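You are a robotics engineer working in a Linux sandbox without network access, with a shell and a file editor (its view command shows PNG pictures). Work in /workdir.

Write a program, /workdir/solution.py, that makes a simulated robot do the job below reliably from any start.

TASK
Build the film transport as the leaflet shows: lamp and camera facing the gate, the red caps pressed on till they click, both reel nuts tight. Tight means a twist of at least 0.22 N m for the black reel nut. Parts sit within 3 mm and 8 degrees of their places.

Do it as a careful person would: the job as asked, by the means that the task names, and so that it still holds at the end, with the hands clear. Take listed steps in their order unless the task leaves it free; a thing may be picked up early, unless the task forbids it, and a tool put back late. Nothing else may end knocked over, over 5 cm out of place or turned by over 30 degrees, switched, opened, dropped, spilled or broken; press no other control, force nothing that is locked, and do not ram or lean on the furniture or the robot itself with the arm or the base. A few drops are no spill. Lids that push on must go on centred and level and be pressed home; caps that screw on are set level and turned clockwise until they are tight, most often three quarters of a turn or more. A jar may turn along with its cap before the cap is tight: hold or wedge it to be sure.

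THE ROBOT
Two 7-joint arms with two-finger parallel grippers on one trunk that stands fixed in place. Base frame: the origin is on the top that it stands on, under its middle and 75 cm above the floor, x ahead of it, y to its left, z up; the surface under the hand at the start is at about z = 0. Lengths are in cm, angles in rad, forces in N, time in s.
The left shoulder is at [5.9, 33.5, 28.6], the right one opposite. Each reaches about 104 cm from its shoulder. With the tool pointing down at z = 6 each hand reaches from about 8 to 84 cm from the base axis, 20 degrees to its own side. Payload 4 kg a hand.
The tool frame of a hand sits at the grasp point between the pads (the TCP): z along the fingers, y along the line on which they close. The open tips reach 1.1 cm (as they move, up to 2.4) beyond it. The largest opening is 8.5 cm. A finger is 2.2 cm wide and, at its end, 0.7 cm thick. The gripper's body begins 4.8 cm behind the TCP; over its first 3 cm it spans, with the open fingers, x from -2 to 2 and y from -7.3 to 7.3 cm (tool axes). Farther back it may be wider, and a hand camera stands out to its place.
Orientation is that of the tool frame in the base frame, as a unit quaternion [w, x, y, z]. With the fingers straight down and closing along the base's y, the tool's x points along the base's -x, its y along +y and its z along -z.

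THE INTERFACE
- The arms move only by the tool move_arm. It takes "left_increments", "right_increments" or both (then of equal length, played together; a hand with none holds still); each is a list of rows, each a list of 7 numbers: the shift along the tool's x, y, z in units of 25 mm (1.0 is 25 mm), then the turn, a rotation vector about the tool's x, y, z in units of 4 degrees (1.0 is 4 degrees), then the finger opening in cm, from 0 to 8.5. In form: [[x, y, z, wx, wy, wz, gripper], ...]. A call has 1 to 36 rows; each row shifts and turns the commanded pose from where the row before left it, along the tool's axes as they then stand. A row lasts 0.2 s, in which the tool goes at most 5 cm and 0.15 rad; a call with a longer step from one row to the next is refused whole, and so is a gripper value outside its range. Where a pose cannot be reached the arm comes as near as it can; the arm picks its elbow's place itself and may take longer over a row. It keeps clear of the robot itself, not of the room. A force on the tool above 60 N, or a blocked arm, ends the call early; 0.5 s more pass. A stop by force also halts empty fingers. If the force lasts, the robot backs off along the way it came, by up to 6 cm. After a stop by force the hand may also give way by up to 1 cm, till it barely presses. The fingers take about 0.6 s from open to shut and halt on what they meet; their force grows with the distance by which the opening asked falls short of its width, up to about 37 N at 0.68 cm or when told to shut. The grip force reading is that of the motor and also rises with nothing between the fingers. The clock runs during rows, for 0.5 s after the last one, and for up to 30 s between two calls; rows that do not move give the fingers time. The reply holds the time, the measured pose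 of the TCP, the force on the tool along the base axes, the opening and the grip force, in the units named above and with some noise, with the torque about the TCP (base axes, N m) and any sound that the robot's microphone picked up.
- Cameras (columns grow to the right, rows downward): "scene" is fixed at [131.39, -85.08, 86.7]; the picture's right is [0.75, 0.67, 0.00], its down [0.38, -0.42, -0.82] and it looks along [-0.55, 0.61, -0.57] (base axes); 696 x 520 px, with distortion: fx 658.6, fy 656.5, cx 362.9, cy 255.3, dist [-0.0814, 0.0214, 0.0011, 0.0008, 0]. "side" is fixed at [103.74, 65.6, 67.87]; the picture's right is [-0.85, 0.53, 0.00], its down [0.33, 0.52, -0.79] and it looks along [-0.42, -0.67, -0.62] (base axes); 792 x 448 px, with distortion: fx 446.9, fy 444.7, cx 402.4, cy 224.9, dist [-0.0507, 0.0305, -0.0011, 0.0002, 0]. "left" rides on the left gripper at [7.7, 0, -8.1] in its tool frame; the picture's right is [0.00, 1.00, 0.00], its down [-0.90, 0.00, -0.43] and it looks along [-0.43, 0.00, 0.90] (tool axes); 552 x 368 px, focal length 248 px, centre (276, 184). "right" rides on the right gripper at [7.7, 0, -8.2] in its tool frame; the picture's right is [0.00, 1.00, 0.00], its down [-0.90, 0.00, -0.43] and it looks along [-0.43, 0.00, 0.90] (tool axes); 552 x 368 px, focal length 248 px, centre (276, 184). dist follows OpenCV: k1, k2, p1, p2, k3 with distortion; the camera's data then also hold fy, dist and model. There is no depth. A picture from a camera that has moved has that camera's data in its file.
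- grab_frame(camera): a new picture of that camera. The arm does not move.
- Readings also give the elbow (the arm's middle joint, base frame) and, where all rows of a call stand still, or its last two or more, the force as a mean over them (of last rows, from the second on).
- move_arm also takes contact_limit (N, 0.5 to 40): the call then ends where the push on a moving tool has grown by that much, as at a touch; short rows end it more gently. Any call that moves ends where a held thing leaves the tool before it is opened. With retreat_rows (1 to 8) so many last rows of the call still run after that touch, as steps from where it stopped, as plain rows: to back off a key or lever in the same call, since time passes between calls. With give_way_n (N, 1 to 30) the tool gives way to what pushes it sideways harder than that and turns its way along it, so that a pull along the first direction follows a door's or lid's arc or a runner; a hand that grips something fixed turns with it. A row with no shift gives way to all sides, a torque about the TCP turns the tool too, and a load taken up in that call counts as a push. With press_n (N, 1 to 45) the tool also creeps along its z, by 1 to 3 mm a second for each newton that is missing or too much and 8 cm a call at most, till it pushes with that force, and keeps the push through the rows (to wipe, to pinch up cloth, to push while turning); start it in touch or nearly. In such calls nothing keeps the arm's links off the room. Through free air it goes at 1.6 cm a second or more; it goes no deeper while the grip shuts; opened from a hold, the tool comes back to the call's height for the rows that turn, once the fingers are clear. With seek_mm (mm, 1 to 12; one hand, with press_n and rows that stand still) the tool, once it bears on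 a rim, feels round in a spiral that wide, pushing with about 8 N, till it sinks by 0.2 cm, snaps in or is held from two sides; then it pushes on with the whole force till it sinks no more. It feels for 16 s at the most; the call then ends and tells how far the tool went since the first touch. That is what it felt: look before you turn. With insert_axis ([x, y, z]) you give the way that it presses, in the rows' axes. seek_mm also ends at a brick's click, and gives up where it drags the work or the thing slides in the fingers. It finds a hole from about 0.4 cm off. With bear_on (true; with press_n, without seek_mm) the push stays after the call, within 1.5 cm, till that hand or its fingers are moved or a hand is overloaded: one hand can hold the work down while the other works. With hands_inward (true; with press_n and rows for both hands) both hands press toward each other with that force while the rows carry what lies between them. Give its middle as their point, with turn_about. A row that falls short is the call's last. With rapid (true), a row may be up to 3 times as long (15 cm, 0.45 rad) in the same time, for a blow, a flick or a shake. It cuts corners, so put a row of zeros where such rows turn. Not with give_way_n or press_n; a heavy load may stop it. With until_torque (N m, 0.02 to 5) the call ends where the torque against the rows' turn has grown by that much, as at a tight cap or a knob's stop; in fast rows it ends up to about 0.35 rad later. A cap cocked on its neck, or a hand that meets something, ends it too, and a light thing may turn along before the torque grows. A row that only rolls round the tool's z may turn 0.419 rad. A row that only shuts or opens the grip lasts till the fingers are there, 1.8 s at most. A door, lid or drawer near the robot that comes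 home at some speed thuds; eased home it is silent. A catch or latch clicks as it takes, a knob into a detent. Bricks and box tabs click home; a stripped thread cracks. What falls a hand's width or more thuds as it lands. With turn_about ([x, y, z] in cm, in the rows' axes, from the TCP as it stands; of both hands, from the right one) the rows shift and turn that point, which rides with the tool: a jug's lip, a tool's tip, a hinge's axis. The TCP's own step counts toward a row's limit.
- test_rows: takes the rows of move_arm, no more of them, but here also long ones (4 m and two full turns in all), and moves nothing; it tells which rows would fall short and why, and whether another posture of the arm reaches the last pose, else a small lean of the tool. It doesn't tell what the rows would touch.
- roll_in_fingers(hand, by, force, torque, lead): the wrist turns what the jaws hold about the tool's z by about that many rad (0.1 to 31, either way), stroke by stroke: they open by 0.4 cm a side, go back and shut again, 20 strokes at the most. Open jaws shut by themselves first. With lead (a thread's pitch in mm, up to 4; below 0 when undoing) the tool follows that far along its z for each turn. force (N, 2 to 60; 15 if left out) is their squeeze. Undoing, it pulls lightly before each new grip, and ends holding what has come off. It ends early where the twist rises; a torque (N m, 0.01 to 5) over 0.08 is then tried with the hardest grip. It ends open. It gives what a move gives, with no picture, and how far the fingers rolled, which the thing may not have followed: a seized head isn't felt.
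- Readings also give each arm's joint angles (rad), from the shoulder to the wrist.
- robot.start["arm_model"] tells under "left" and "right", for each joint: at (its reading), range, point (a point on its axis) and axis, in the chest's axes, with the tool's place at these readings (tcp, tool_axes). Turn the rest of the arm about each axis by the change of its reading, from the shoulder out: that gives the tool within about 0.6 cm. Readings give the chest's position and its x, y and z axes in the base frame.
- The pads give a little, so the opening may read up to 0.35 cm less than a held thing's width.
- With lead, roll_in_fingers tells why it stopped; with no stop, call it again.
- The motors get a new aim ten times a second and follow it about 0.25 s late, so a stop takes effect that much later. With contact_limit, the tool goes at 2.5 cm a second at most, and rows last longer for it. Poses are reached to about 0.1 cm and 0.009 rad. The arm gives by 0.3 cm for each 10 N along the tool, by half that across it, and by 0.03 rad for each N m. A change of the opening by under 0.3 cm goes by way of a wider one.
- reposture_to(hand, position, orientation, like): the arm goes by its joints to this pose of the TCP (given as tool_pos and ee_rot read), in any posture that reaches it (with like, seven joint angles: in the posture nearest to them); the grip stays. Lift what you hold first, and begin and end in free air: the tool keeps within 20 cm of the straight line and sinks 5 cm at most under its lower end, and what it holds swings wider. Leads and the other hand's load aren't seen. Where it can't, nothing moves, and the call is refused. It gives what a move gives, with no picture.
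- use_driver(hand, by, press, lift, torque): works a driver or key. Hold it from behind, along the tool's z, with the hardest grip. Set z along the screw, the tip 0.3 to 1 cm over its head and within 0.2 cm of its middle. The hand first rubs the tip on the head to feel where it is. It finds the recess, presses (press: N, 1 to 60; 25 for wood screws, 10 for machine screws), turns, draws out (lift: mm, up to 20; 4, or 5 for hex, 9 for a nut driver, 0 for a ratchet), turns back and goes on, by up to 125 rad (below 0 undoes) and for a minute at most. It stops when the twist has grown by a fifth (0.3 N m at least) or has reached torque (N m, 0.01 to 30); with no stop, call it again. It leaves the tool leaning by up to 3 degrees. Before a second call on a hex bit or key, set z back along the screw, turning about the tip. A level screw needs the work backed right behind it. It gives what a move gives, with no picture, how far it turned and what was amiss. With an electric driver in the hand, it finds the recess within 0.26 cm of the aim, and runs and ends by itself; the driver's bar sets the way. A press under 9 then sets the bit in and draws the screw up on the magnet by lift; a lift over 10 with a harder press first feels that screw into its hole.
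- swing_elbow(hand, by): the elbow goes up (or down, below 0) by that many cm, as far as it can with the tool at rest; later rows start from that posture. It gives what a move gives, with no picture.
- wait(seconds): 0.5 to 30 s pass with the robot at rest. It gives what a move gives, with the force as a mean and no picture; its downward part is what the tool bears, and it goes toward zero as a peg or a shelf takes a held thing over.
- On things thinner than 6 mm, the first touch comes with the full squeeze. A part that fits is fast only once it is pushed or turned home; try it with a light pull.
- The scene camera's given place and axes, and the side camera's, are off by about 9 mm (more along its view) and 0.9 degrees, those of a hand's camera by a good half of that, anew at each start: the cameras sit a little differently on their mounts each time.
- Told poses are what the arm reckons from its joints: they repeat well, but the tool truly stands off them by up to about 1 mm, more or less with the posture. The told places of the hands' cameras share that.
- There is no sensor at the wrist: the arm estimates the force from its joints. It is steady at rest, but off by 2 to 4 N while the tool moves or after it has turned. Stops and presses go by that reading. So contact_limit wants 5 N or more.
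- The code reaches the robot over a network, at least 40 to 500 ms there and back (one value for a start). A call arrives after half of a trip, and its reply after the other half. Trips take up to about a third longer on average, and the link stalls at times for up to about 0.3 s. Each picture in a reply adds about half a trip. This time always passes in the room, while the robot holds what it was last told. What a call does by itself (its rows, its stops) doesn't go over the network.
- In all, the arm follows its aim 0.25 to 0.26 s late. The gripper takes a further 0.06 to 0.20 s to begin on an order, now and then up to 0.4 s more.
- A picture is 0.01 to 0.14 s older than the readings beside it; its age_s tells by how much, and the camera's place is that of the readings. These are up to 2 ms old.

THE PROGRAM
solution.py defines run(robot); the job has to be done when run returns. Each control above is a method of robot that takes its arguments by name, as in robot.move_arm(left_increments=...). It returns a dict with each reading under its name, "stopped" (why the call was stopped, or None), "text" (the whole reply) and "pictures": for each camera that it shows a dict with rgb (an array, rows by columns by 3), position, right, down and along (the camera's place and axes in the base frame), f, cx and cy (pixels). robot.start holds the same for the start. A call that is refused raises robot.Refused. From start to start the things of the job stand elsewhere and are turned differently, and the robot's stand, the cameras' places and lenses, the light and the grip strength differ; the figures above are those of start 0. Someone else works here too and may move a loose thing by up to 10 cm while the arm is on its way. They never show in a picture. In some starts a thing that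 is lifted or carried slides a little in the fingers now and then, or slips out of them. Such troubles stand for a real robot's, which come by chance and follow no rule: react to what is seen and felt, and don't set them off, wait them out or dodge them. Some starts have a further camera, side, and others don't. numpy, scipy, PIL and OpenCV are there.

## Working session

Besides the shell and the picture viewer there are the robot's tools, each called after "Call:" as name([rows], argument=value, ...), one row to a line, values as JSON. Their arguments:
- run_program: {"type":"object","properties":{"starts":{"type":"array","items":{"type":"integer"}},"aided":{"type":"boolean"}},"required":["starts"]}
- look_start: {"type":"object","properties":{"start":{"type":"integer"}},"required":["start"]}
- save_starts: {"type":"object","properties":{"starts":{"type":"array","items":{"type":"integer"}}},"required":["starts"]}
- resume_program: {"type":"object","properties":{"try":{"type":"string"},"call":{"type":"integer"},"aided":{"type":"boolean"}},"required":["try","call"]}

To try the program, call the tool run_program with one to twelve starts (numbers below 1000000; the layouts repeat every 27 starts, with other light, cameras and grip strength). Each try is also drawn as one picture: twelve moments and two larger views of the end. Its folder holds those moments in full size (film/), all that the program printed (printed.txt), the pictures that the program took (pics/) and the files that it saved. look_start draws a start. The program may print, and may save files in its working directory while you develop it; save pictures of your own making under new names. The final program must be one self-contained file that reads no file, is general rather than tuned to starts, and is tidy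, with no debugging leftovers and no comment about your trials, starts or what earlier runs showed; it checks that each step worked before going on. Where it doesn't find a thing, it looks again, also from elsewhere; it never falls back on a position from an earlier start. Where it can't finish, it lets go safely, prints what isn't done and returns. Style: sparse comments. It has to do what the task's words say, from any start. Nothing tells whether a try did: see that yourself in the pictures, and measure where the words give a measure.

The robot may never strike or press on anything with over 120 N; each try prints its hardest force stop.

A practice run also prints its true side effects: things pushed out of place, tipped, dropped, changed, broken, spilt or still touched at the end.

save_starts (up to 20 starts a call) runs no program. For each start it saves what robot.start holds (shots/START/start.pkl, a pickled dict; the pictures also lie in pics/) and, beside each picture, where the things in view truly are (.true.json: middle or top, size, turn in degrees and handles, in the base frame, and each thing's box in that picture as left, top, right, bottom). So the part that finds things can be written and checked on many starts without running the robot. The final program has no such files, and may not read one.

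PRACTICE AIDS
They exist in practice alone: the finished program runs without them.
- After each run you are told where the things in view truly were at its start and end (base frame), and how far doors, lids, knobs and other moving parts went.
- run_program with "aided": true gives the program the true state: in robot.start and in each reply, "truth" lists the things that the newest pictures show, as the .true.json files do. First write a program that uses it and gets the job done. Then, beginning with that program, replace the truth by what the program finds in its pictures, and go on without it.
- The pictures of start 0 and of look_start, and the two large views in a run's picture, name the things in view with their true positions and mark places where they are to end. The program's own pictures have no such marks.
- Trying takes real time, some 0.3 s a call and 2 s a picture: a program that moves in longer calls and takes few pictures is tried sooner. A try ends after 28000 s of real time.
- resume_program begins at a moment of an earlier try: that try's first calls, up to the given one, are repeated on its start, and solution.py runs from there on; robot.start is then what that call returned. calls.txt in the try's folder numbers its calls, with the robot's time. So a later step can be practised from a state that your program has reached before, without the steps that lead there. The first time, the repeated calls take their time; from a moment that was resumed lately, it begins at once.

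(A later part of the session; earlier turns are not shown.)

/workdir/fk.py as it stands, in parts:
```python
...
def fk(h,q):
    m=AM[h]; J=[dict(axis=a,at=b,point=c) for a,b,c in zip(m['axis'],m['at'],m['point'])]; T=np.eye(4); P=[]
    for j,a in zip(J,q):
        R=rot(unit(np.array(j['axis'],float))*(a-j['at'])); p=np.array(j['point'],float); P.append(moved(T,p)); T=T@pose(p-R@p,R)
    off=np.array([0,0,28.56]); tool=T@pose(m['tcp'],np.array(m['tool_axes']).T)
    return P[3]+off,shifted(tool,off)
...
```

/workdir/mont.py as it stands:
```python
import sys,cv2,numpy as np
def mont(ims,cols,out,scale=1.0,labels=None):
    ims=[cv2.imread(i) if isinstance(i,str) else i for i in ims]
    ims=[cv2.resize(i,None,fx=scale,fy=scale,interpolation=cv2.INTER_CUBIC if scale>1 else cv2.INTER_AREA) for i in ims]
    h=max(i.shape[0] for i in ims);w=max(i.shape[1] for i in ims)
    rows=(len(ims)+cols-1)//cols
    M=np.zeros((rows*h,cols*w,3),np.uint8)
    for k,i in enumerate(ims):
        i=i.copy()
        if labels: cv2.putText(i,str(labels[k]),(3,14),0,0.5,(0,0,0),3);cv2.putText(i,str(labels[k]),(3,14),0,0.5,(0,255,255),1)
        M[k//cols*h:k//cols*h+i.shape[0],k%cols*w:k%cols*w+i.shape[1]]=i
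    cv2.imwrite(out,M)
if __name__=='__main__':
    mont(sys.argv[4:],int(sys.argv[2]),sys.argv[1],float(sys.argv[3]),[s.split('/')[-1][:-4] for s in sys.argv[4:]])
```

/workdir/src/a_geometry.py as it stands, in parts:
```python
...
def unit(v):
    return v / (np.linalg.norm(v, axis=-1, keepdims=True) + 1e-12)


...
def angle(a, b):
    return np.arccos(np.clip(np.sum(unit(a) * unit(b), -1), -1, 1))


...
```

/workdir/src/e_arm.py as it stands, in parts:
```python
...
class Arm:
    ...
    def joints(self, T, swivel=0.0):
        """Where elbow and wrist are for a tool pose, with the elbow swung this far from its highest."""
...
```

```bash
cd /workdir && for s in 13; do n=$(grep -n "out of reach" runs/012_start$s/all.txt | head -1 | cut -d: -f1); sed -n "$((n-14)),$((n+2))p" runs/012_start$s/all.txt | cut -c1-260; done; for s in 3 8; do n=$(grep -n "out of reach" runs/012_start$s/all.txt | head -1 | cut -d: -f1); sed -n "$((n-6)),$((n))p" runs/012_start$s/all.txt | grep move_arm | cut -c1-260; done; grep -c "out of reach" runs/012_*/all.txt
```

```text
[1090|23m|p120] move_arm r {'right_increments': 4} [ 53.03 -30.7 12.92] F [-0.3 1.2 0.6] w 3.57 J [-0.6 0.7 -0.3 2.3 1.3 -0.7 -0.2] 
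[1090|23m|p121] in hand [ 0.69 -0.27 -0.27 -0.27] [([-0.09, 0. , -0.01, 0. , 0.04, 0.02]), ([-0.08, 0.02, -0.01, 0. , 4.76, 0.02])]
[1090|23m|p121] held err [-0.08 -0.03 -0.13] 2 0
[1092|24m|p121] move_arm r {'right_increments': 1} [ 52.98 -30.62 12.37] F [0. 2.3 0.6] w 3.57 J [-0.6 0.7 -0.2 2.3 1.3 -0.7 -0.2] 
[1100|24m|p121] move_arm r {'right_increments': 32, 'contact_limit': 7} [ 53.03 -30.56 3.42] F [-2.1 0. -1. ] w 3.57 J [-0.6 0.9 -0.2 2.3 1.1 -0.8 0.2] stopped in row 32 (right hand): the force on the tool changed by as much as was asked; the commanded pose no
[1102|24m|p121] move_arm r {'right_increments': 1} [ 53.11 -30.64 3.42] F [-2.3 -0.1 -1.8] w 5.52 J [-0.6 0.9 -0.2 2.3 1.1 -0.8 0.2] 
[1102|24m|p121] ===== reel nut on the left
[1104|24m|p121] move_arm r {'right_increments': 5} [ 53.09 -30.63 12.78] F [-1.6 -0.6 -1.2] w 5.52 J [-0.6 0.7 -0.3 2.3 1.3 -0.7 -0.2] 
[1107|24m|p121] move_arm r {'right_increments': 14} [ 53.79 -28.23 12.97] F [-0.6 -4.6 -0.8] w 8.52 J [ 0.4 0.6 0.4 1.7 2.8 -0.9 -1.3] 
[1112|24m|p122] move_arm r {'right_increments': 16} [ 53.97 -29.8 12.97] F [ 0.3 -3.1 -1.1] w 8.52 J [ 0.6 0.7 0.9 1.7 2.5 -1.1 -2.5] 
[1115|24m|p122] swing_elbow r {'hand': 'right', 'by': 4.404180935309455} [ 54. -29.78 12.99] F [ 0.4 -3.8 -1.7] w 8.52 J [ 0.3 0.6 0.3 1.7 2.9 -0.9 -2.9] 
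[1115|24m|p122] elbow 4.4 4.2 [ 0.3 0.6 0.3 1.7 2.9 -0.9 -2.9] [ 0.05 0. -0.01 0. -0. 0. ]
[1115|24m|p122] resync [ 0.02 -0.02 -0.03 0. -0. -0. ]
[1116|24m|p122] move_arm r {'right_increments': 4} [ 53.87 -29.8 12.95] F [-1.7 -3.5 -0.4] w 8.52 J [ 0.3 0.6 0.3 1.7 2.9 -0.9 -2.9] 
[1121|24m|p123] move_arm r {'right_increments': 16} [ 53.92 -30.71 13.21] F [-1.1 -4.2 -1.8] w 8.52 J [ 0.7 1.5 2.1 1.7 1.7 -2. -3.1] right hand out of reach, approached as far as the arm can: row 10 (row 10: joint 6, 7 at its end (1 is at the shoulder); short
[1122|24m|p123] swing_elbow r {'hand': 'right', 'by': 33.57419693106868} [ 53.92 -30.75 13.21] F [-1.4 -4.2 -1.9] w 8.52 J [ 0.7 1.5 2.1 1.7 1.7 -2. -3.1] right hand out of reach, approached as far as the arm can: row 1 the right upper arm leant on something, 
[1122|24m|p123] elbow 33.6 -0.0 [ 0.7 1.5 2.1 1.7 1.7 -2. -3.1] [-0.11 0.63 0.21 -0. -0. 0.62]
[300|7m|p43] move_arm r {'right_increments': 3} [59.56 -3.09 12.81] F [-0.8 0.3 -1. ] w 5.4 J [ 0.3 0.9 -0.6 1.1 0.5 1.2 2.3] 
[301|7m|p43] move_arm r {'right_increments': 3} [59.57 -3.08 12.81] F [-1.1 0.5 -0.6] w 8.47 J [ 0.3 0.9 -0.6 1.1 0.5 1.2 2.3] 
[308|7m|p44] move_arm r {'right_increments': 29} [ 54.76 -17.43 18.44] F [-0.7 2.1 -0.5] w 8.47 J [-0.2 1.4 -2. 1.4 1.5 2. 3.1] right hand out of reach, approached as far as the arm can: row 11 (row 11: joint 6, 7 at its end (1 is at the shoulder); short by 1.
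[346|8m|p51] move_arm r {'right_increments': 4} [64.19 1.99 12.99] F [-0.2 1.9 -3.3] w 5.41 J [ 0.4 1. -0.5 0.9 0.5 1.2 2.3] 
[347|8m|p51] move_arm r {'right_increments': 3} [64.2 2. 12.97] F [-0.2 1.9 -3.2] w 8.51 J [ 0.4 1. -0.5 0.9 0.5 1.2 2.3] 
[353|8m|p52] move_arm r {'right_increments': 29} [ 57.98 -13.67 18.46] F [-2.1 0.3 3. ] w 8.51 J [-0.1 1.4 -2. 1.4 1.6 2. 3.1] right hand out of reach, approached as far as the arm can: row 10 (row 10: joint 7 at its end (1 is at the shoulder); short by 0.3 cm
runs/012_start1/all.txt:11
runs/012_start10/all.txt:11
runs/012_start11/all.txt:0
runs/012_start13/all.txt:129
runs/012_start25/all.txt:11
runs/012_start3/all.txt:118
runs/012_start4/all.txt:118
runs/012_start6/all.txt:13
runs/012_start8/all.txt:118
runs/012_start9/all.txt:12
```

```bash
cd /workdir && cat src/d_parts.py; cat sim.py ed.py dev.py
```

```text
# ---------------------------------------------------------------- finding the parts

HUES = {"red": (1, 12, 0.42), "orange": (22, 9, 0.5), "yellow": (48, 13, 0.45), "green": (135, 25, 0.28),
        "teal": (180, 15, 0.27), "blue": (220, 15, 0.28), "purple": (272, 25, 0.2)}
GREYS = {"black": (0.68, 0.48), "pale": (0.85, 1.2), "dull": (1.2, 0.85), "metal": (0.35, 0.55)}
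TWINS = {WHITE_ROLLER: SPROCKET, SPROCKET: WHITE_ROLLER}
RESTING = springs((0.5, 0.5, 0.005), (0.001, 0.001, 0.3))
LOOSE = springs(0.5, 0.3)


def tint(colours, name):
    hue, saturation, value = np.moveaxis(colours, -1, 0)
    if name in GREYS:
        return ramp(saturation, 0.35, 0.25) * ramp(value, *GREYS[name])
    middle, width, least = HUES[name]
    return ramp(abs((hue - middle + 180) % 360 - 180), width + 3, width - 3) * ramp(saturation - least, -0.06, 0.06)


def edge_matches(view, shape, T, reach, blockers):
    """The shape's edge points that a view shows, how their shift tells in it, their offsets and weights."""
    points, shown = shape.outline(moved(inverse(T), view.eye))
    points = moved(T, points)
    shown[shown] = view.shows(points[shown], blockers)
    uv, normals = view.across(points[shown], turned(T, shape.tangents[shown]))
    return (points[shown], view.pull(points[shown], normals), *nearest_peaks(view.edge_strength, uv, normals, reach))


def in_the_way(bodies, view, shape, T):
    return [body for body in bodies if body.between(view.eye, T[:3, 3], shape.size)]


def fit_shape(views, shape, guess, stiffness, bodies=(), reaches=(0.4, 0.3, 0.2, 0.15), start=None):
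    """The pose near the guess at which the shape's edges lie on those of the pictures."""
    T = guess if start is None else start
    blockers = [in_the_way(bodies, view, shape, guess) for view in views]
    for reach in reaches:
        found = [edge_matches(view, shape, T, max(2, reach * view.scale(T[:3, 3])), b) for view, b in zip(views, blockers)]
        points, g, offsets, weights = (np.concatenate(a) for a in zip(*found))
        T = nudged(T, robust_step(np.c_[g, np.cross(points - T[:3, 3], g)], offsets, 0.15 * weights, 0.3 + 3 * reach,
                                  stiffness, difference(T, guess)))
    return T


class Evidence:
    """What pictures say of a shape at a pose. `quality` runs from 0 to 1; `weight` tells rival poses apart."""

    def __init__(self, views, shape, T, bodies=()):
        shown, borne, tints = np.zeros(6), np.zeros(6), [[0]]
        for view in views:
            blockers, scale = in_the_way(bodies, view, shape, T), view.scale(T[:3, 3])
            points, g, offsets, weights = edge_matches(view, shape, T, max(2.5, 0.2 * scale), blockers)
            offsets = offsets - g @ robust_step(g, offsets, weights, 1, np.eye(3) / 0.05 ** 2, np.zeros(3))
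            outward = g * np.sign(np.sum(g * (points - T[:3, 3]), 1))[:, None] @ views[0].pose[:3, :3]
            sector = np.round(np.arctan2(outward[:, 1], outward[:, 0]) / rad(60)).astype(int) % 6
            shown += np.bincount(sector, None, 6)
            borne += np.bincount(sector, np.sqrt(weights) * np.exp(-(offsets / (0.6 + 0.05 * scale)) ** 2), 6)
            for colour, spots in shape.patches:
                spots = moved(T, spots[~shape.hides(spots, moved(inverse(T), view.eye))])
                tints.append(tint(view.colours(spots[view.shows(spots, blockers)]), colour))
        self.colour = np.concatenate(tints).mean()
        self.quality = np.exp(np.log((borne + 0.1) / (shown + 1)).mean()) * min(1, 0.2 + 2 * self.colour)
        if shape.patches[0][0] in HUES:
            self.quality += 0.2 * self.colour
        self.present = self.quality > 0.28 or (self.colour > 0.6 and shape.patches[0][0] in (*HUES, "black"))
        self.weight = borne.sum() - shown.sum() * (0.65 - 0.45 * self.colour)


def best_shifts(views, shape, poses, shifts):
    """Slides each pose by each shift over the pictures' edges; gives each pose at its best, the best first."""
    scores = np.zeros((len(poses), len(shifts)))
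    centre = poses[:, :3, 3].mean(0)
    for view in views:
        field = blur(edge_field(view)[..., :2], 0.14 * view.scale(centre))
        slides = np.float32(view.project(centre + shifts) - view.project(centre))[:, None]
        points, shown = shape.outline((inverse(poses) @ np.r_[view.eye, 1])[:, :3])
        uv, normals = view.across(moved(poses, points), turned(poses, shape.tangents))
        colour, spots = shape.patches[0]
        tinted, spots = tint(view.colours(), colour), view.project(moved(poses, spots[::len(spots) // 40 + 1]))
        for i, keep in enumerate(shown):
            scores[i] += 3 * sample(tinted, np.float32(spots[i]) + slides).mean(1)
            nx, ny = normals[i, keep].T
            found = sample(field, np.float32(uv[i, keep]) + slides).reshape(len(shifts), -1)
            scores[i] += found @ np.c_[nx * nx - ny * ny, 2 * nx * ny].ravel() / np.sqrt(keep.sum())
    return shifted(poses, shifts[scores.argmax(1)])[np.argsort(-scores.max(1))]


def share_shown(view, kind, point, blockers):
    return view.shows(point + np.array([X, Y, -X, -Y, Z / 2, 0 * Z]) * kind.shape.size * 0.8, blockers).mean()


def rest_turns(kind):
    return [rot(rad(np.r_[rest, 0.0])) for rest in kind.rests]


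def standing(kind, xy, rotation, level):
    return pose((*xy, level - (kind.shape.skin @ rotation[2]).min()), rotation)


@dataclass(eq=False)
class Part(Body):
    kind: Kind
    views: list
    resting: bool
    place: Place = None
    studied: bool = False
    confirmed: bool = False

    @property
    def tilt(self):
        return min(angle((self.pose @ likeness)[:3, 2], Z) for likeness in self.kind.likenesses)


class Bench:
    """What is known of the deck and of the parts around and on it."""

    def __init__(self, deck):
        self.deck, self.parts, self.gone = deck, [], []

    def fixtures(self):
        return [Body(shape, self.deck @ T) for shape, T in FIXTURES]

    def bodies(self, *but):
        return self.fixtures() + [part for part in self.parts if part not in but]

    def loose(self, *kinds):
        return [part for part in self.parts if not part.place and part.kind in (kinds or KINDS)]

    def forget(self, part):
        self.parts.remove(part)
        self.gone.append(part)

    def move_deck(self, deck):
        for part in self.parts:
            if part.place:
                part.pose = deck @ inverse(self.deck) @ part.pose
        self.deck = deck

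    def level(self, points):
        local = moved(inverse(self.deck), points * (1, 1, 0) + 0.5 * Z)
        return np.select([DECK.distance(local) < 0, MAT.distance(local) < 0], [DECK_TOP, MAT_TOP], 0.0)

    def supports(self, kind, point):
        """The levels on which a part near a point may rest, each with the tilt that it would have there."""
        around = turned(self.deck, np.array([X, Y, -X, -Y]))
        levels = self.level(point + around * (kind.shape.size + 1))
        found = [(level, np.eye(3)) for level in set(levels)]
        if self.level(point) == DECK_TOP:
            found += [(DECK_TOP + height, np.eye(3)) for height in (-1, 1, 2, 3, 4)]
        for way, level in zip(around, levels):
            if level < self.level(point - way * (kind.shape.size + 1)):
                found += [(level, rot(np.cross(Z, way) * rad(tilt))) for tilt in (11, 24, 37, 50)]
        return found

    def settle(self, kind, T):
        """The pose flat on a level that T is close to, if there is one."""
        for likeness, rest in itertools.product(kind.likenesses, rest_turns(kind)):
            up = likeness[:3, :3] @ rest[2]
            if kind.round:
                up = np.r_[unit(T[2, :2]) * np.linalg.norm(up[:2]), up[2]]
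            tilt = swing(T[:3, :3] @ up, Z)
            for level in (0, MAT_TOP, DECK_TOP):
                flat = standing(kind, T[:2, 3], rot(tilt) @ T[:3, :3], level)
                if np.linalg.norm(tilt) < 0.04 + 0.16 / kind.shape.size and abs(flat[2, 3] - T[2, 3]) < 0.28:
                    return flat

    def refine(self, kind, T, views, bodies):
        T = fit_shape(views, kind.shape, T, LOOSE, bodies)
        flat = self.settle(kind, T)
        T = fit_shape(views, kind.shape, *((T, LOOSE) if flat is None else (flat, RESTING)), bodies, (0.2, 0.15))
        return Part(kind.shape, T, kind, views, flat is not None)

    def locate(self, kind, point, views, bodies):
        """The likeliest part of this kind near a point, and the evidence for it."""
        worth = [share_shown(view, kind, point, bodies[:2]) ** 3 * view.scale(point) * unit(view.eye - point)[2]
                 for view in views]
        views = [views[i] for i in np.argsort(worth)[::-1][:4] if worth[i] > 0.2 * max(worth)]
        if not views:
            return None
        poses = []
        for (level, tilt), rest in itertools.product(self.supports(kind, point), rest_turns(kind)):
            yaws = [0] if kind.round and abs(rest[2, 2]) > 0.99 else rad(np.arange(0, 360, 15))
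            for yaw in yaws:
                T = standing(kind, point[:2], tilt @ rot(Z * yaw) @ rest, level)
                poses.append(shifted(T, -turned(T, kind.shape.solids[0].centre) * (1, 1, 0)))
        shifts = np.array(list(itertools.product(covering(1.5, 0.3), covering(1.5, 0.3), [0])))
        poses = best_shifts(views[:3], kind.shape, np.array(poses), shifts)[:4 if kind.round else 10]
        parts = [self.refine(kind, T, views, bodies) for T in poses]
        return max(((part, Evidence(views, kind.shape, part.pose, bodies)) for part in parts), key=lambda f: f[1].weight)

    def missing(self, kind):
        return kind.count - sum(part.kind is kind for part in self.parts)

    def cues(self, views, kinds):
        """A grid over the table, and for each kind a map of where the pictures hint at it."""
        grid = np.stack(np.meshgrid(np.arange(22, 86, 0.25), np.arange(-66, 62, 0.25), [0], indexing="ij"), -1)[:, :, 0]
        local = moved(inverse(self.deck), grid) - Z
        on_table = (TABLE.distance(local) < 0.5) & (LABEL.distance(local) > 0)
        grid[..., 2] = self.level(grid) + 1.3
        total, cues = np.zeros(on_table.shape), {kind: np.zeros(on_table.shape) for kind in kinds}
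        for view in views:
            shown = on_table & view.shows(grid) & (unit(view.eye - grid)[..., 2] > 0.5)
            shown[shown] = view.shows(grid[shown], self.fixtures()[:2])
            weight = unit(view.eye - grid[shown])[:, 2] ** 8
            colours, field = view.colours(grid[shown]), sample(blur(edge_field(view), 5), view.project(grid[shown]))
            curved = 4 * (field[:, 2] - np.linalg.norm(field[:, :2], axis=1))
            total[shown] += weight
            for kind in kinds:
                cues[kind][shown] += weight * (tint(colours, kind.colour) if kind.colour in (*HUES, "black") else curved)
        return grid, {kind: cue / (total + 1e-6) for kind, cue in cues.items()}

    def search(self, views, *former):
        """Adds the missing parts that these views show, trying also where some were before."""
        grid, cues = self.cues(views, [kind for kind in KINDS if self.missing(kind)])
        for kind, cue in cues.items():
            for body in self.bodies()[1:]:
                hinted = cue > 0.05
                cue[hinted] *= np.all([body.distance(grid[hinted] + z * Z) > 0.35 for z in (-1.1, 0, 1.5)], 0)
            cue = blur(cue, min(0.6 * kind.width, 2))
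            found = [self.locate(kind, moved(part.pose, kind.shape.solids[0].centre), views, self.bodies())
                     for part in former if part.kind is kind]
            for _ in range(self.missing(kind) + (2 if kind.colour in HUES else 7)):
                if cue.max() < 0.12:
                    break
                point = grid[np.unravel_index(cue.argmax(), cue.shape)]
                cue[np.linalg.norm((grid - point)[..., :2], axis=-1) < 0.8 * kind.width] = 0
                found.append(self.locate(kind, point, views, self.bodies()))
                trace(2, "try", kind.name, point, found[-1] and (found[-1][0].position, round(found[-1][1].quality, 2), round(found[-1][1].colour, 2)))
            for part, evidence in sorted(filter(None, found), key=lambda f: -f[1].quality):
                if self.missing(kind) and evidence.quality > 0.4 and self.plausible(part, evidence):
                    self.parts.append(part)
                    trace(1, "found", kind.name, part.position, round(np.degrees(part.tilt)), round(evidence.quality, 2), part=part, evidence=evidence)

    def plausible(self, part, evidence):
        skin = moved(part.pose, part.shape.skin * 0.7)
        deck, leaflet, *_ = self.fixtures()
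        solid = [Body(deck.shape, shifted(deck.pose, -Z)), leaflet] + self.parts
        if any((body.distance(skin) < 0).mean() > 0.1 + 0.1 * (body.shape is PLATTER.shape) for body in solid):
            return False
        if part.kind in TWINS and self.missing(TWINS[part.kind]):
            return (Evidence(part.views, WHITE_ROLLER.shape, part.pose).colour > 0.33) == (part.kind is WHITE_ROLLER)
        return True

    def follow(self, view, point):
        """Checks the loose parts near a point against a new view, and forgets those that have gone."""
        for part in self.loose():
            others = self.bodies(part)
            if np.linalg.norm(part.position - point) > 16 or share_shown(view, part.kind, part.position, others) < 0.8:
                continue
            stiffness = RESTING if part.resting else springs((0.5, 0.5, 0.02), (0.01, 0.01, 0.03))
            T = fit_shape([view], part.shape, part.pose, stiffness, others)
            evidence = Evidence([view], part.shape, T, others)
            trace(2, "follow", part.kind.name, T[:3, 3] - part.position, round(evidence.quality, 2), round(evidence.colour, 2))
            if not (evidence.present or part.confirmed):
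                self.forget(part)
                trace(1, "lost", part.kind.name, part.position, round(evidence.quality, 2), round(evidence.colour, 2))
            elif evidence.quality > 0.3 and np.linalg.norm(part.position - point) < 7:
                part.pose = T

    def follow_deck(self, view, *others):
        """Finds the deck anew by its marks and the parts on it, for it may slide. Tells whether the view shows it."""
        bodies = self.bodies()[2:] + list(others)
        fitted = [part for part in self.parts if part.place]
        for guess, reaches in ((self.deck, (0.45, 0.3, 0.2, 0.15, 0.1)), (None, (1.2, 0.9, 0.6, 0.4, 0.3, 0.2, 0.15, 0.1))):
            deck = guess = spot_deck(view) if guess is None else guess
            for reach in np.maximum(np.array(reaches) * min(view.scale(deck[:3, 3] + DECK_TOP * Z), 20), 2):
                slide = deck @ inverse(self.deck)
                points, uv, normals, weights = deck_matches(view, deck, reach, bodies)
                points, marks = moved(deck, points), len(points)
                found = [(points, view.pull(points, normals), np.sum((uv - view.project(points)) * normals, 1), weights)]
                for part in fitted:
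                    blockers = in_the_way(self.bodies(part) + list(others), view, part.shape, part.pose)
                    *match, weights = edge_matches(view, part.shape, slide @ part.pose, reach, blockers)
                    found.append((*match, 0.3 * weights))
                points, g, offsets, weights = (np.concatenate(a) for a in zip(*found))
                deck = nudged(deck, robust_step(np.c_[g, np.cross(points - deck[:3, 3], g)], offsets, weights, reach / 3,
                                                springs((0.5, 0.5, 1e-4), (1e-5, 1e-5, 0.02)), difference(deck, guess)))
            agreeing = (weights > 0.1) & (np.abs(offsets) < 1)
            trace(1, "deck", difference(deck, self.deck)[[0, 1, 5]] * (1, 1, 57), marks, round(agreeing[:marks].mean(), 2), len(agreeing), round(agreeing.mean(), 2))
            if agreeing.sum() > max(20, 0.4 * len(agreeing)):
                self.move_deck(deck)
                return True
        return False


from t8 import *
K={k.name:k for k in KINDS}
def loadb(f):
    deck,P,i,j=pickle.load(open(f,'rb')); b=Bench(deck); b.parts=[Part(K[n].shape,T,K[n],[],True,None if p is None else PLACES[p]) for n,T,p in P]; return b,b.parts[i],PLACES[j]
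def d(tr): return f"{tr.arm.name[0]} cost {tr.cost:.1f} {desc(tr.arm,tr.part.pose@tr.likeness@tr.grasp)} | {desc(tr.arm,tr.goal@tr.grasp)} w {tr.width}"
def solve(b,p,pl,show=6.5):
    lim=dict(reaches=lambda a,T:True); out=[]; t=time.time(); head=f'{pl} {p.position.round(1)} tilt {np.degrees(p.tilt):.0f}'
    for n in range(6):
        tr=best_transfer(arms,p,likenesses(p.kind,b.deck@pl.pose),Clutter(b,p),most_lean=1 if p.kind is PLATE else .6,**lim)
        if tr:
            if tr.cost>show or out: out.append('fit '+d(tr))
            break
        tr=plan_rearrangement(arms,b,p,**lim)
        if not tr: out.append('STUCK'); break
        out.append(f'{tr.part.kind.name}->{tr.goal[:3,3].round(1)} z{tr.goal[:3,2].round(1)} '+d(tr)); tr.part.pose=standing(tr.part.kind,tr.goal[:2,3],tr.goal[:3,:3],MAT_TOP)
    else: out.append('LOOP')
    return f'  {head} {time.time()-t:.0f}s',out
if __name__=='__main__':
  for s in sys.argv[1:]:
    b,_,_=loadb(f'benches/{s}.pkl'); print('==',s,flush=True)
    for pl in PLACES:
        p=min(b.loose(pl.kind),key=lambda p:-p.position[1]*np.sign(pl.pose[1,3])); h,out=solve(b,p,pl)
        if out: print(h,*out,sep='\n      ',flush=True)
        p.pose=b.deck@pl.pose; p.place=pl
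def sub(f,old,new,n=1):
    p='/workdir/'+(f if f.endswith(('.py','.sh')) else [x for x in __import__('glob').glob('src/*.py',root_dir='/workdir') if x[4]==f][0]); s=open(p).read()
    if isinstance(old,tuple):
        a=s.index(old[0]); b=s.index(old[1],a) if old[1] else len(s); assert s.count(old[0])==1,old; s=s[:a]+new+s[b:]
    else:
        assert s.count(old)==n,(s.count(old),old); s=s.replace(old,new)
    open(p,'w').write(s)
import glob,pickle,time,sys,os
for f in sorted(glob.glob('/workdir/src/*.py')): exec(compile(open(f).read(),f,'exec'))
from mont import mont
DEBUG=0
def trace(level,*a,part=None,evidence=None,**k):
    if part: part.evidence=evidence
    if level<=DEBUG: print(*a)
np.set_printoptions(precision=3,suppress=True,linewidth=200)
def toolpose(r,h):
    q=r[h+'_ee_rot']; return pose(r[h+'_tool_pos'],Rotation.from_quat([*q[1:],q[0]]).as_matrix())
def load(run):
    D=pickle.load(open(f'/workdir/runs/{run}/data.pkl','rb')); out={}
    for h in('right','left'):
        cam=Camera(inverse(toolpose(D['start'],h))@told_pose(D['start']['pictures'][h]))
        V=[]
        for hh,t,p,r in D['pics']:
            if hh==h: v=View(p,cam,r[h+'_grip_width']); v.tag=t; v.truth=r.get('truth'); V.append(v)
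        deck=cam.calibrate([v for v in V if v.tag=='cal'])
        for v in V: v.place()
        out[h]=(cam,deck,V)
    return D,out
def dots(im,uv,c=(255,0,255),r=14):
    for q in uv:
        if np.abs(q).max()<1e4: cv2.circle(im,(int(q[0]*16),int(q[1]*16)),r,c,-1,cv2.LINE_AA,4)
KN={'film gate':GATE,'pressure plate':PLATE,'scanner camera':CAMERA,'lamp house':LAMP,'brass spacer':SPACER,'white guide roller':WHITE_ROLLER,'green cleaning roller':GREEN_ROLLER,'film sprocket':SPROCKET,'reel platter':PLATTER,'blue film core':BLUE_CORE,'yellow film core':YELLOW_CORE,'black reel nut':NUT}
OFF={CAMERA:1.75,LAMP:.3}
def tpose(t):
    k=KN[t['name']]; R=rot(Z*rad(t['yaw']+180*(k is CAMERA))); return pose(np.array(t['centre'])-R@Y*OFF.get(k,0),R)
RUNS=['006_start%d'%s for s in(0,1,7,15,25,26)]
def crop(v,c,px=40,n=240):
    uv=v.project(c); s=px/v.scale(c); M=np.array([[s,0,n/2-s*uv[0]],[0,s,n/2-s*uv[1]]])
    return cv2.warpAffine(v.rgb[...,::-1],M,(n,n),flags=cv2.INTER_CUBIC),lambda p:v.project(p)*s+M[:,2]
def overlay(v,k,T,n=240):
    im,f=crop(v,T[:3,3],n/2.6/k.shape.size,n); p,vis=k.shape.outline(moved(inverse(T),v.eye)); dots(im,f(moved(T,p[vis]))); return im
def compare(parts,truth,verbose=True):
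    out=[]
    for t in truth:
        k=KN[t['name']]; c=np.array(t['centre'])
        cand=[(np.linalg.norm(moved(p.pose,Y*OFF.get(k,0))-c),i,p) for i,p in enumerate(parts) if p.kind is k]
        if not cand: out.append(f"MISSING {k.name} {c}"); continue
        d,_,p=min(cand); tilt=np.degrees(angle(p.pose[:3,2],Z))
        if k.round and k.half_turn is not None: tilt=min(tilt,180-tilt)
        dy=0
        if not k.round and t['tilt']<3: dy=np.degrees(min(np.linalg.norm(difference(p.pose@S,tpose(t))[3:]) for S in k.likenesses))
        q=p.evidence.quality if hasattr(p,'evidence') else 1
        if d>.25 or abs(tilt-t['tilt'])>4 or dy>3 or q<.48 or verbose: out.append(f"{k.name} {c} d={d:.2f} tilt {tilt:.0f}/{t['tilt']} dyaw {dy:.0f} q={q:.2f} rest={p.resting} nv={len(p.views)}")
    return out
def pviews(run,pat='.'):
    import re; V=[]
    for p in pickle.load(open(f'/workdir/runs/{run}/pics.pkl','rb')):
        if not re.search(pat,p['tag']): continue
        cam=Camera(p['mount']); cam.correction=p['corr']; cam.gains=p['gains']; T=p['told']
        v=View(dict(rgb=p['rgb'],f=p['focal'],cx=p['middle'][0]+.5,cy=p['middle'][1]+.5,right=T[:3,0],down=T[:3,1],along=T[:3,2],position=T[:3,3]),cam,p['opening']); v.tag=p['tag']; v.deck=p['deck']; v.held=p.get('held'); V.append(v)
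    return V
import json
def rpic(f):
    p=json.load(open(f[:-4]+'.json')); p['rgb']=cv2.imread(f)[...,::-1].copy(); return p
def rviews(run,fresh=False):
    """views of a dev run, index = picture number in the log"""
    d=glob.glob(f'/workdir/runs/{run}')[0]; W=pickle.load(open(d+'/widths.pkl','rb')); F=[f for f in sorted(glob.glob(d+'/pics/*.png')) if not os.path.basename(f).startswith('000')]
    cams={};decks={}
    for h in('left','right'):
        m,c,g,decks[h]=pickle.load(open(d+f'/cam_{h}.pkl','rb')); cams[h]=Camera(m)
        if not fresh: cams[h].correction,cams[h].gains=c,g
    class L:
        n=len(W)
        def __getitem__(s,i):
            p=rpic(F[i-1])
            if len(W[i-1])>2: p.update(W[i-1][2])
            v=View(p,cams[W[i-1][0]],W[i-1][1]); v.hand=W[i-1][0]; v.extra=W[i-1][3:] ; return v
    return L(),cams,decks
```

```bash
cd /workdir && grep -h "out of reach" runs/012_start{1,9}/all.txt | cut -c1-250 | head -8; echo; grep -h "\] reach.*short" runs/01[12]_start*/all.txt | cut -c1-300 | awk 'NR%6==1' | head -20; grep -h "\] reach.*short" runs/012_start*/all.txt | wc -l
```

```text
[1052|26m|p121] move_arm r {'right_increments': 13} [ 47.77 -12.91 10.27] F [ 0.3 0.9 -2.9] w 5.11 J [-0.1 1.6 -2. 1.7 1.6 2. 3.1] right hand out of reach, approached as far as the arm can: row 2 (row 2: joint 6, 7 at its end (1 is at the shoulder); 
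[1054|26m|p121] move_arm r {'right_increments': 3} [ 47.73 -12.91 10.29] F [ 0.2 2. -2.6] w 3.55 J [-0.1 1.6 -2. 1.7 1.6 2. 3.1] right hand out of reach, approached as far as the arm can: row 1 (row 1: joint 6, 7 at its end (1 is at the shoulder); sh
[1057|26m|p121] move_arm r {'right_increments': 14} [ 47.75 -12.9 10.19] F [ 0. 1.9 -2.3] w 5.14 J [-0.1 1.6 -2. 1.7 1.6 2. 3.1] right hand out of reach, approached as far as the arm can: row 1 (row 1: joint 6, 7 at its end (1 is at the shoulder); sh
[1059|26m|p121] move_arm r {'right_increments': 3} [ 47.74 -12.9 10.2 ] F [-0.6 2.3 -1.5] w 3.55 J [-0.1 1.6 -2. 1.7 1.6 2. 3.1] right hand out of reach, approached as far as the arm can: row 1 (row 1: joint 6, 7 at its end (1 is at the shoulder); sh
[1062|26m|p121] move_arm r {'right_increments': 13} [ 47.73 -12.9 10.08] F [-0.9 1.3 -1.1] w 5.14 J [-0.1 1.6 -2. 1.7 1.6 2. 3.1] right hand out of reach, approached as far as the arm can: row 1 (row 1: joint 6, 7 at its end (1 is at the shoulder); s
[1065|26m|p121] move_arm r {'right_increments': 3} [ 47.74 -12.9 10.09] F [-0.8 1.2 -1.5] w 3.55 J [-0.1 1.6 -2. 1.7 1.6 2. 3.1] right hand out of reach, approached as far as the arm can: row 1 (row 1: joint 6, 7 at its end (1 is at the shoulder); sh
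[1068|27m|p121] move_arm r {'right_increments': 13} [ 47.74 -12.9 9.99] F [-1.2 1.2 -1.4] w 5.11 J [-0.1 1.6 -2. 1.7 1.6 2. 3.1] right hand out of reach, approached as far as the arm can: row 1 (row 1: joint 6, 7 at its end (1 is at the shoulder); sh
[1070|27m|p121] move_arm r {'right_increments': 3} [ 47.74 -12.9 10.01] F [-1.1 1.8 -1.1] w 3.55 J [-0.1 1.6 -2. 1.7 1.6 2. 3.1] right hand out of reach, approached as far as the arm can: row 1 (row 1: joint 6, 7 at its end (1 is at the shoulder); sh

[1130|24m|p123] reach right [ 51.85 -39.07 2.74] [ 0. 0. -1.] right hand would fall short: row 1, 2, 3, 4 (row 1: joint 6, 7 at its end (1 is at the shoulder); short by 2.6 cm and 0.297 rad; another posture of the arm reaches the last pose)
5
```

```bash
cd /workdir && cat src/a_geometry.py; cat t8.py | head -20; cat fk.py
```

```text
"""Builds the film transport: finds the parts with the hand cameras and fits them in the leaflet's order.

Lengths are in cm. Poses are 4 x 4 matrices.
"""
import itertools
from dataclasses import dataclass
from functools import lru_cache

import cv2
import numpy as np
from scipy.optimize import least_squares
from scipy.spatial.transform import Rotation

X, Y, Z = np.eye(3)
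rad = np.radians


# ---------------------------------------------------------------- geometry

def unit(v):
    return v / (np.linalg.norm(v, axis=-1, keepdims=True) + 1e-12)


def rot(vector):
    return Rotation.from_rotvec(vector).as_matrix()


def rotvec(matrix):
    return Rotation.from_matrix(matrix).as_rotvec()


def angle(a, b):
    return np.arccos(np.clip(np.sum(unit(a) * unit(b), -1), -1, 1))


def swing(a, b):
    """The shortest rotation vector that takes direction a to b."""
    return unit(np.cross(a, b)) * angle(a, b)[..., None]


def wrap(a):
    return (a + np.pi) % (2 * np.pi) - np.pi


def pose(position=(0, 0, 0), rotation=np.eye(3)):
    position = np.asarray(position, float)
    T = np.zeros(np.broadcast_shapes(position.shape[:-1], rotation.shape[:-2]) + (4, 4))
    T[..., :3, :3], T[..., :3, 3], T[..., 3, 3] = rotation, position, 1
    return T


def shifted(T, by):
    return pose(T[..., :3, 3] + by, T[..., :3, :3])


def inverse(T):
    return np.linalg.inv(T)


def turned(T, vectors):
    return vectors @ np.swapaxes(T[..., :3, :3], -1, -2)


def moved(T, points):
    return turned(T, points) + (T[:3, 3] if T.ndim == 2 else T[..., None, :3, 3])


def spaced(half, step):
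    n = max(1, int(round(2 * half / step)))
    return (np.arange(n) + 0.5) / n * 2 * half - half


def covering(half, step):
    return np.linspace(-half, half, int(np.ceil(2 * half / step)) + 1)


class Solid:
    """A box, or with `axis` a cylinder. A flat one is a mark on a face, such as the mouth of a hole."""

    def __init__(self, centre, half, colour=None, axis=None):
        self.centre, self.half = np.array(centre, float), np.array(half, float)
        self.colour, self.axis = colour, axis
        self.flat = self.half.min() == 0
        if axis is not None:
            self.across = [(axis + 1) % 3, (axis + 2) % 3]
            self.radius, self.along = self.half[self.across[0]], np.eye(3)[axis]

    def ring(self, step):
        a = spaced(np.pi, min(step / self.radius, np.pi / 6))
        out = np.zeros((len(a), 3))
        out[:, self.across] = np.c_[np.cos(a), np.sin(a)]
        return out

    def edges(self, step):
        """Points on the sharp edges, with their tangents."""
        rows = []
        if self.axis is None:
            for i in np.flatnonzero(self.half > 0.12):
                for corner in sorted(set(itertools.product(*[(-h, h) for h in self.half * (np.arange(3) != i)]))):
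                    rows += [np.r_[corner + t * np.eye(3)[i], np.eye(3)[i]] for t in spaced(self.half[i], step)]
        else:
            ring = self.ring(step)
            for end in sorted({-self.half[self.axis], self.half[self.axis]}):
                rows += list(np.c_[ring * self.radius + end * self.along, np.cross(self.along, ring)])
        rows = np.array(rows)
        return rows[:, :3] + self.centre, rows[:, 3:]

    def flanks(self, eye, step):
        """Points on the two lines that bound a cylinder as it is seen from `eye`."""
        to_eye = (eye - self.centre) * (1 - self.along)
        cos = np.minimum(self.radius / (np.linalg.norm(to_eye, axis=-1, keepdims=True) + 1e-9), 1)
        near, side = unit(to_eye) * cos, np.cross(self.along, unit(to_eye)) * np.sqrt(1 - cos ** 2)
        line = self.centre + np.outer(spaced(self.half[self.axis], step), self.along)
        return np.concatenate([line + (self.radius * (cos < 1) * (near + s * side))[..., None, :] for s in (-1, 1)], -2)

    def skin(self, step, spread=covering):
        """Points all over the surface."""
        faces = []
        for i in range(3) if self.axis is None else [self.axis]:
            grid = [sorted({-h, h}) if j == i else spread(h, step) for j, h in enumerate(self.half)]
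            if not self.flat or self.half[i] == 0:
                faces.append(np.array(list(itertools.product(*grid))))
        if self.axis is not None:
            faces[0] = faces[0][np.linalg.norm(faces[0][:, self.across], axis=1) < 0.9 * self.radius]
            if not self.flat:
                faces += [self.ring(step) * self.radius + t * self.along for t in spread(self.half[self.axis], step)]
        return np.concatenate(faces) + self.centre

    def distance(self, points):
        q = np.abs(points - self.centre)
        if self.axis is None:
            q = q - self.half
        else:
            q = np.stack([np.linalg.norm(q[..., self.across], axis=-1) - self.radius,
                          q[..., self.axis] - self.half[self.axis]], -1)
        return np.linalg.norm(np.maximum(q, 0), axis=-1) + np.minimum(q.max(-1), 0)

    def hides(self, points, eye, grow):
        p, d = points - self.centre, eye - points + 1e-9
        first, last = 0.0, 1.0
        for i in range(3) if self.axis is None else [self.axis]:
            middle, span = -p[..., i] / d[..., i], (self.half[i] + grow) / np.abs(d[..., i])
            first, last = np.maximum(first, middle - span), np.minimum(last, middle + span)
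        if self.axis is not None:
            i, j = self.across
            square = d[..., i] ** 2 + d[..., j] ** 2
            middle = -(p[..., i] * d[..., i] + p[..., j] * d[..., j]) / square
            span = middle ** 2 - (p[..., i] ** 2 + p[..., j] ** 2 - (self.radius + grow) ** 2) / square
            span = np.sqrt(np.maximum(span, 0))
            first, last = np.maximum(first, middle - span), np.minimum(last, middle + span)
        return first < last


def box(x, y, z, colour=None):
    """Each extent is a (low, high) pair, or a half width about zero."""
    limits = np.array([e if isinstance(e, tuple) else (-e, e) for e in (x, y, z)], float)
    return Solid(limits.mean(1), np.abs(limits[:, 1] - limits[:, 0]) / 2, colour)


def drum(radius, low, high, colour=None, at=(0, 0)):
    return Solid((*at, (low + high) / 2), (radius, radius, (high - low) / 2), colour, 2)


def barrel(radius, low, high, height, colour=None):
    return Solid((0, (low + high) / 2, height), (radius, (high - low) / 2, radius), colour, 1)


class Shape:
    """A rigid body made of solids."""

    def __init__(self, *solids, step=0.3):
        self.step = step
        self.solids = [s for s in solids if not s.flat]
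        self.points, self.tangents = (np.concatenate(a) for a in zip(*[s.edges(step) for s in solids]))
        self.round = [s for s in self.solids if s.axis is not None and s.half[s.axis] > 0.15]
        for s in self.round:
            self.tangents = np.r_[self.tangents, np.tile(s.along, (2 * len(spaced(s.half[s.axis], step)), 1))]
        self.skin = np.concatenate([s.skin(1.6 * step) for s in self.solids])
        self.size = np.linalg.norm(self.skin, axis=1).max()
        self.patches = []
        for s in solids:
            spots = s.skin(1.8 * step, spaced)
            for other in solids:
                if other is not s and (not s.flat or (other.flat and other.half.max() < s.half.max())):
                    spots = spots[other.distance(spots) > 0.08]
            if s.colour and len(spots):
                self.patches.append((s.colour, spots))

    def distance(self, points):
        return np.min([s.distance(points) for s in self.solids], 0)

    def hides(self, points, eye, grow=-0.02):
        return np.any([s.hides(points, eye, grow) for s in self.solids], 0)

    def outline(self, eye):
        """Edge points for an eye (or several) in the body's frame, and which of them it sees."""
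        points = np.broadcast_to(self.points, eye.shape[:-1] + self.points.shape)
        points = np.concatenate([points] + [s.flanks(eye, self.step) for s in self.round], -2)
        return points, ~self.hides(points, eye[..., None, :])


@dataclass(eq=False)
class Body:
    """A shape somewhere in the room."""
    shape: Shape
    pose: np.ndarray

    @property
    def position(self):
        return self.pose[:3, 3]

    def distance(self, points):
        return self.shape.distance(moved(inverse(self.pose), points))

    def hides(self, points, eye):
        local = inverse(self.pose)
        return self.shape.hides(moved(local, points), moved(local, eye), -0.06)

    def between(self, eye, point, margin):
        along = np.clip((self.position - point) @ unit(eye - point), 0, np.linalg.norm(eye - point))
        return np.linalg.norm(point + along * unit(eye - point) - self.position) < self.shape.size + margin


from dev import *
class FakeArm(Arm):
    def __init__(s,name,side): s.name=name; s.side=side; s.shoulder=np.array([5.9,33.5*side,28.6])
    def reaches(s,T): return True
arms=[FakeArm('left',1),FakeArm('right',-1)]
def desc(a,T):
    l,y=lean_and_yaw(T[:3,:3]); return f"lean {np.degrees(np.linalg.norm(l)):.0f} roll {np.degrees(wrap(y-a.bearing(T))):.0f} span {np.linalg.norm(a.joints(T)[1]-a.shoulder):.0f}"
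if __name__=='__main__':
  for s in sys.argv[1:]:
    f=f'bench{s}.pkl'
    if not os.path.exists(f):
        D,out=load(f'006_start{s}'); V=[v for h in out for v in out[h][2] if v.tag in('cal','survey')]; b=Bench(out['left'][1]); b.search(V); pickle.dump((b.deck,[(p.kind.name,p.pose) for p in b.parts]),open(f,'wb'))
    deck,P=pickle.load(open(f,'rb')); b=Bench(deck); K={k.name:k for k in KINDS}; b.parts=[Part(K[n].shape,T,K[n],[],True) for n,T in P]; print('==',s); T0=time.time()
    for pl in PLACES:
        Q=deck@pl.pose; p=min(b.loose(pl.kind),key=lambda p:-p.position[1]*np.sign(pl.pose[1,3])); t=time.time()
        tr=best_transfer(arms,p,likenesses(p.kind,Q),Clutter(b,p),most_lean=1 if p.kind is PLATE else .6); tag=''
        if not tr: tr=plan_set_down(arms,b,p,rest_turns(p.kind)[1:2] if p.kind is PLATE else rest_turns(p.kind)[:1]); tag='STAGE'
        if not tr or tr.cost>3.2 or time.time()-t>3 or s=='0': print(f'{str(pl):28s}',tag,p.position.round(),f'{np.degrees(p.tilt):.0f} {time.time()-t:.1f}s',tr and f"{tr.arm.name[0]} cost {tr.cost:.1f} {desc(tr.arm,p.pose@tr.likeness@tr.grasp)} | {desc(tr.arm,tr.goal@tr.grasp)} w {tr.width} {np.array(tr.openings)-tr.width} held {inverse(tr.grasp)[[0,2],3].round(2)}")
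        p.pose=Q; p.place=pl
    print('total',time.time()-T0)
from dev import *
import re
AM=pickle.load(open('/workdir/shots/0/start.pkl','rb'))['arm_model']
def fk(h,q):
    m=AM[h]; J=[dict(axis=a,at=b,point=c) for a,b,c in zip(m['axis'],m['at'],m['point'])]; T=np.eye(4); P=[]
    for j,a in zip(J,q):
        R=rot(unit(np.array(j['axis'],float))*(a-j['at'])); p=np.array(j['point'],float); P.append(moved(T,p)); T=T@pose(p-R@p,R)
    off=np.array([0,0,28.56]); tool=T@pose(m['tcp'],np.array(m['tool_axes']).T)
    return P[3]+off,shifted(tool,off)
def jl(d):
    for l in open(d+'/all.txt'):
        m=re.search(r' J \[([^\]]*)\]',l)
        if m and int(l[1:l.index('|')])>30: yield l,{'l':'left','r':'right'}[l.split()[2]],np.array([float(x) for x in m.group(1).split()])
if __name__=='__main__':
  for d in sorted(glob.glob(f'runs/{sys.argv[1]}_*')):
    deck=pickle.load(open(d+'/cam_right.pkl','rb'))[3]; lf=Bench(deck).fixtures()[1]; R=[]
    for l,h,q in jl(d):
        e,T=fk(h,q); w=T[:3,3]-HAND_LENGTH*T[:3,2]; s=np.array([5.9,33.5*(1 if h=='left' else -1),28.6])
        R.append((lf.distance(np.r_[np.linspace(s,e,20),np.linspace(e,w,20)]).min().round(1),l.split()[0],h[0],str(q),str(e.round()),str(w.round()),str(T[:3,3].round())))
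    R.sort(); print(d[9:],*R[0]); R=[r for r in R if int(r[1][1:].split('|')[0])<800]; print('    ',*R[0])
```

```bash
cd /workdir && cat > t12.py <<'E'
from fk import *
from t8 import arms
def posture(self,T):
    elbow, wrist = self.joints(T)
    upper, fore = unit(elbow - self.shoulder), unit(wrist - elbow)
    hinge = unit(np.cross(Z, wrist - self.shoulder))
    R = np.stack([np.cross(hinge, fore), hinge, fore], -2) @ T[..., :3, :3]
    way = np.sign(R[..., 0, 2])
    turns = [np.arctan2(hinge[..., 0], hinge[..., 1]), 0*way, np.arctan2(way * R[..., 1, 2], way * R[..., 0, 2]), np.arctan2(-way * R[..., 2, 1], way * R[..., 2, 0])]
    return np.array([self.side*turns[0], angle(upper, Z), 0, angle(upper, fore), self.side*turns[2], way*angle(fore, T[..., :3, 2]), self.side*turns[3]])
rng=np.random.default_rng(0)
for a in arms:
  for i in range(4):
    q=np.array([rng.uniform(-.6,.6),rng.uniform(.3,1),0,rng.uniform(1,2),rng.uniform(-1.3,1.3),rng.uniform(-1.2,1.5),rng.uniform(-3,3)])
    e,T=fk(a.name,q); print(a.name,q,posture(a,T),sep='\n')
E
python3 t12.py
```

```text
left
[ 0.164  0.489  0.     1.041 -1.257  0.996  2.477]
[ 0.176  0.494  0.     1.033 -1.252  0.986  2.469]
left
[ 0.128  0.811  0.     1.544  1.131  1.003 -2.984]
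[ 0.139  0.814  0.     1.538  1.124  1.011 -2.985]
left
[ 0.429  0.324  0.     1.73  -0.843  1.131  0.249]
[ 0.442  0.33   0.     1.72  -0.845  1.124  0.238]
left
[-0.24   0.596  0.     1.028 -0.977  0.611  0.883]
[-0.229  0.595  0.     1.03  -0.969  0.601  0.873]
right
[0.138 0.569 0.    1.997 1.25  0.651 0.903]
[0.153 0.572 0.    1.993 1.24  0.659 0.9  ]
right
[ 0.226  0.572  0.     1.135  0.576  0.218 -1.139]
[ 0.237  0.578  0.     1.127  0.609  0.226 -1.174]
right
[-0.017  0.923  0.     1.934 -0.37   0.343 -1.069]
[-0.002  0.924  0.     1.93  -0.371  0.343 -1.083]
right
[ 0.113  0.537  0.     1.392  1.015 -0.587  0.739]
[ 0.125  0.541  0.     1.387  1.003 -0.577  0.749]
```

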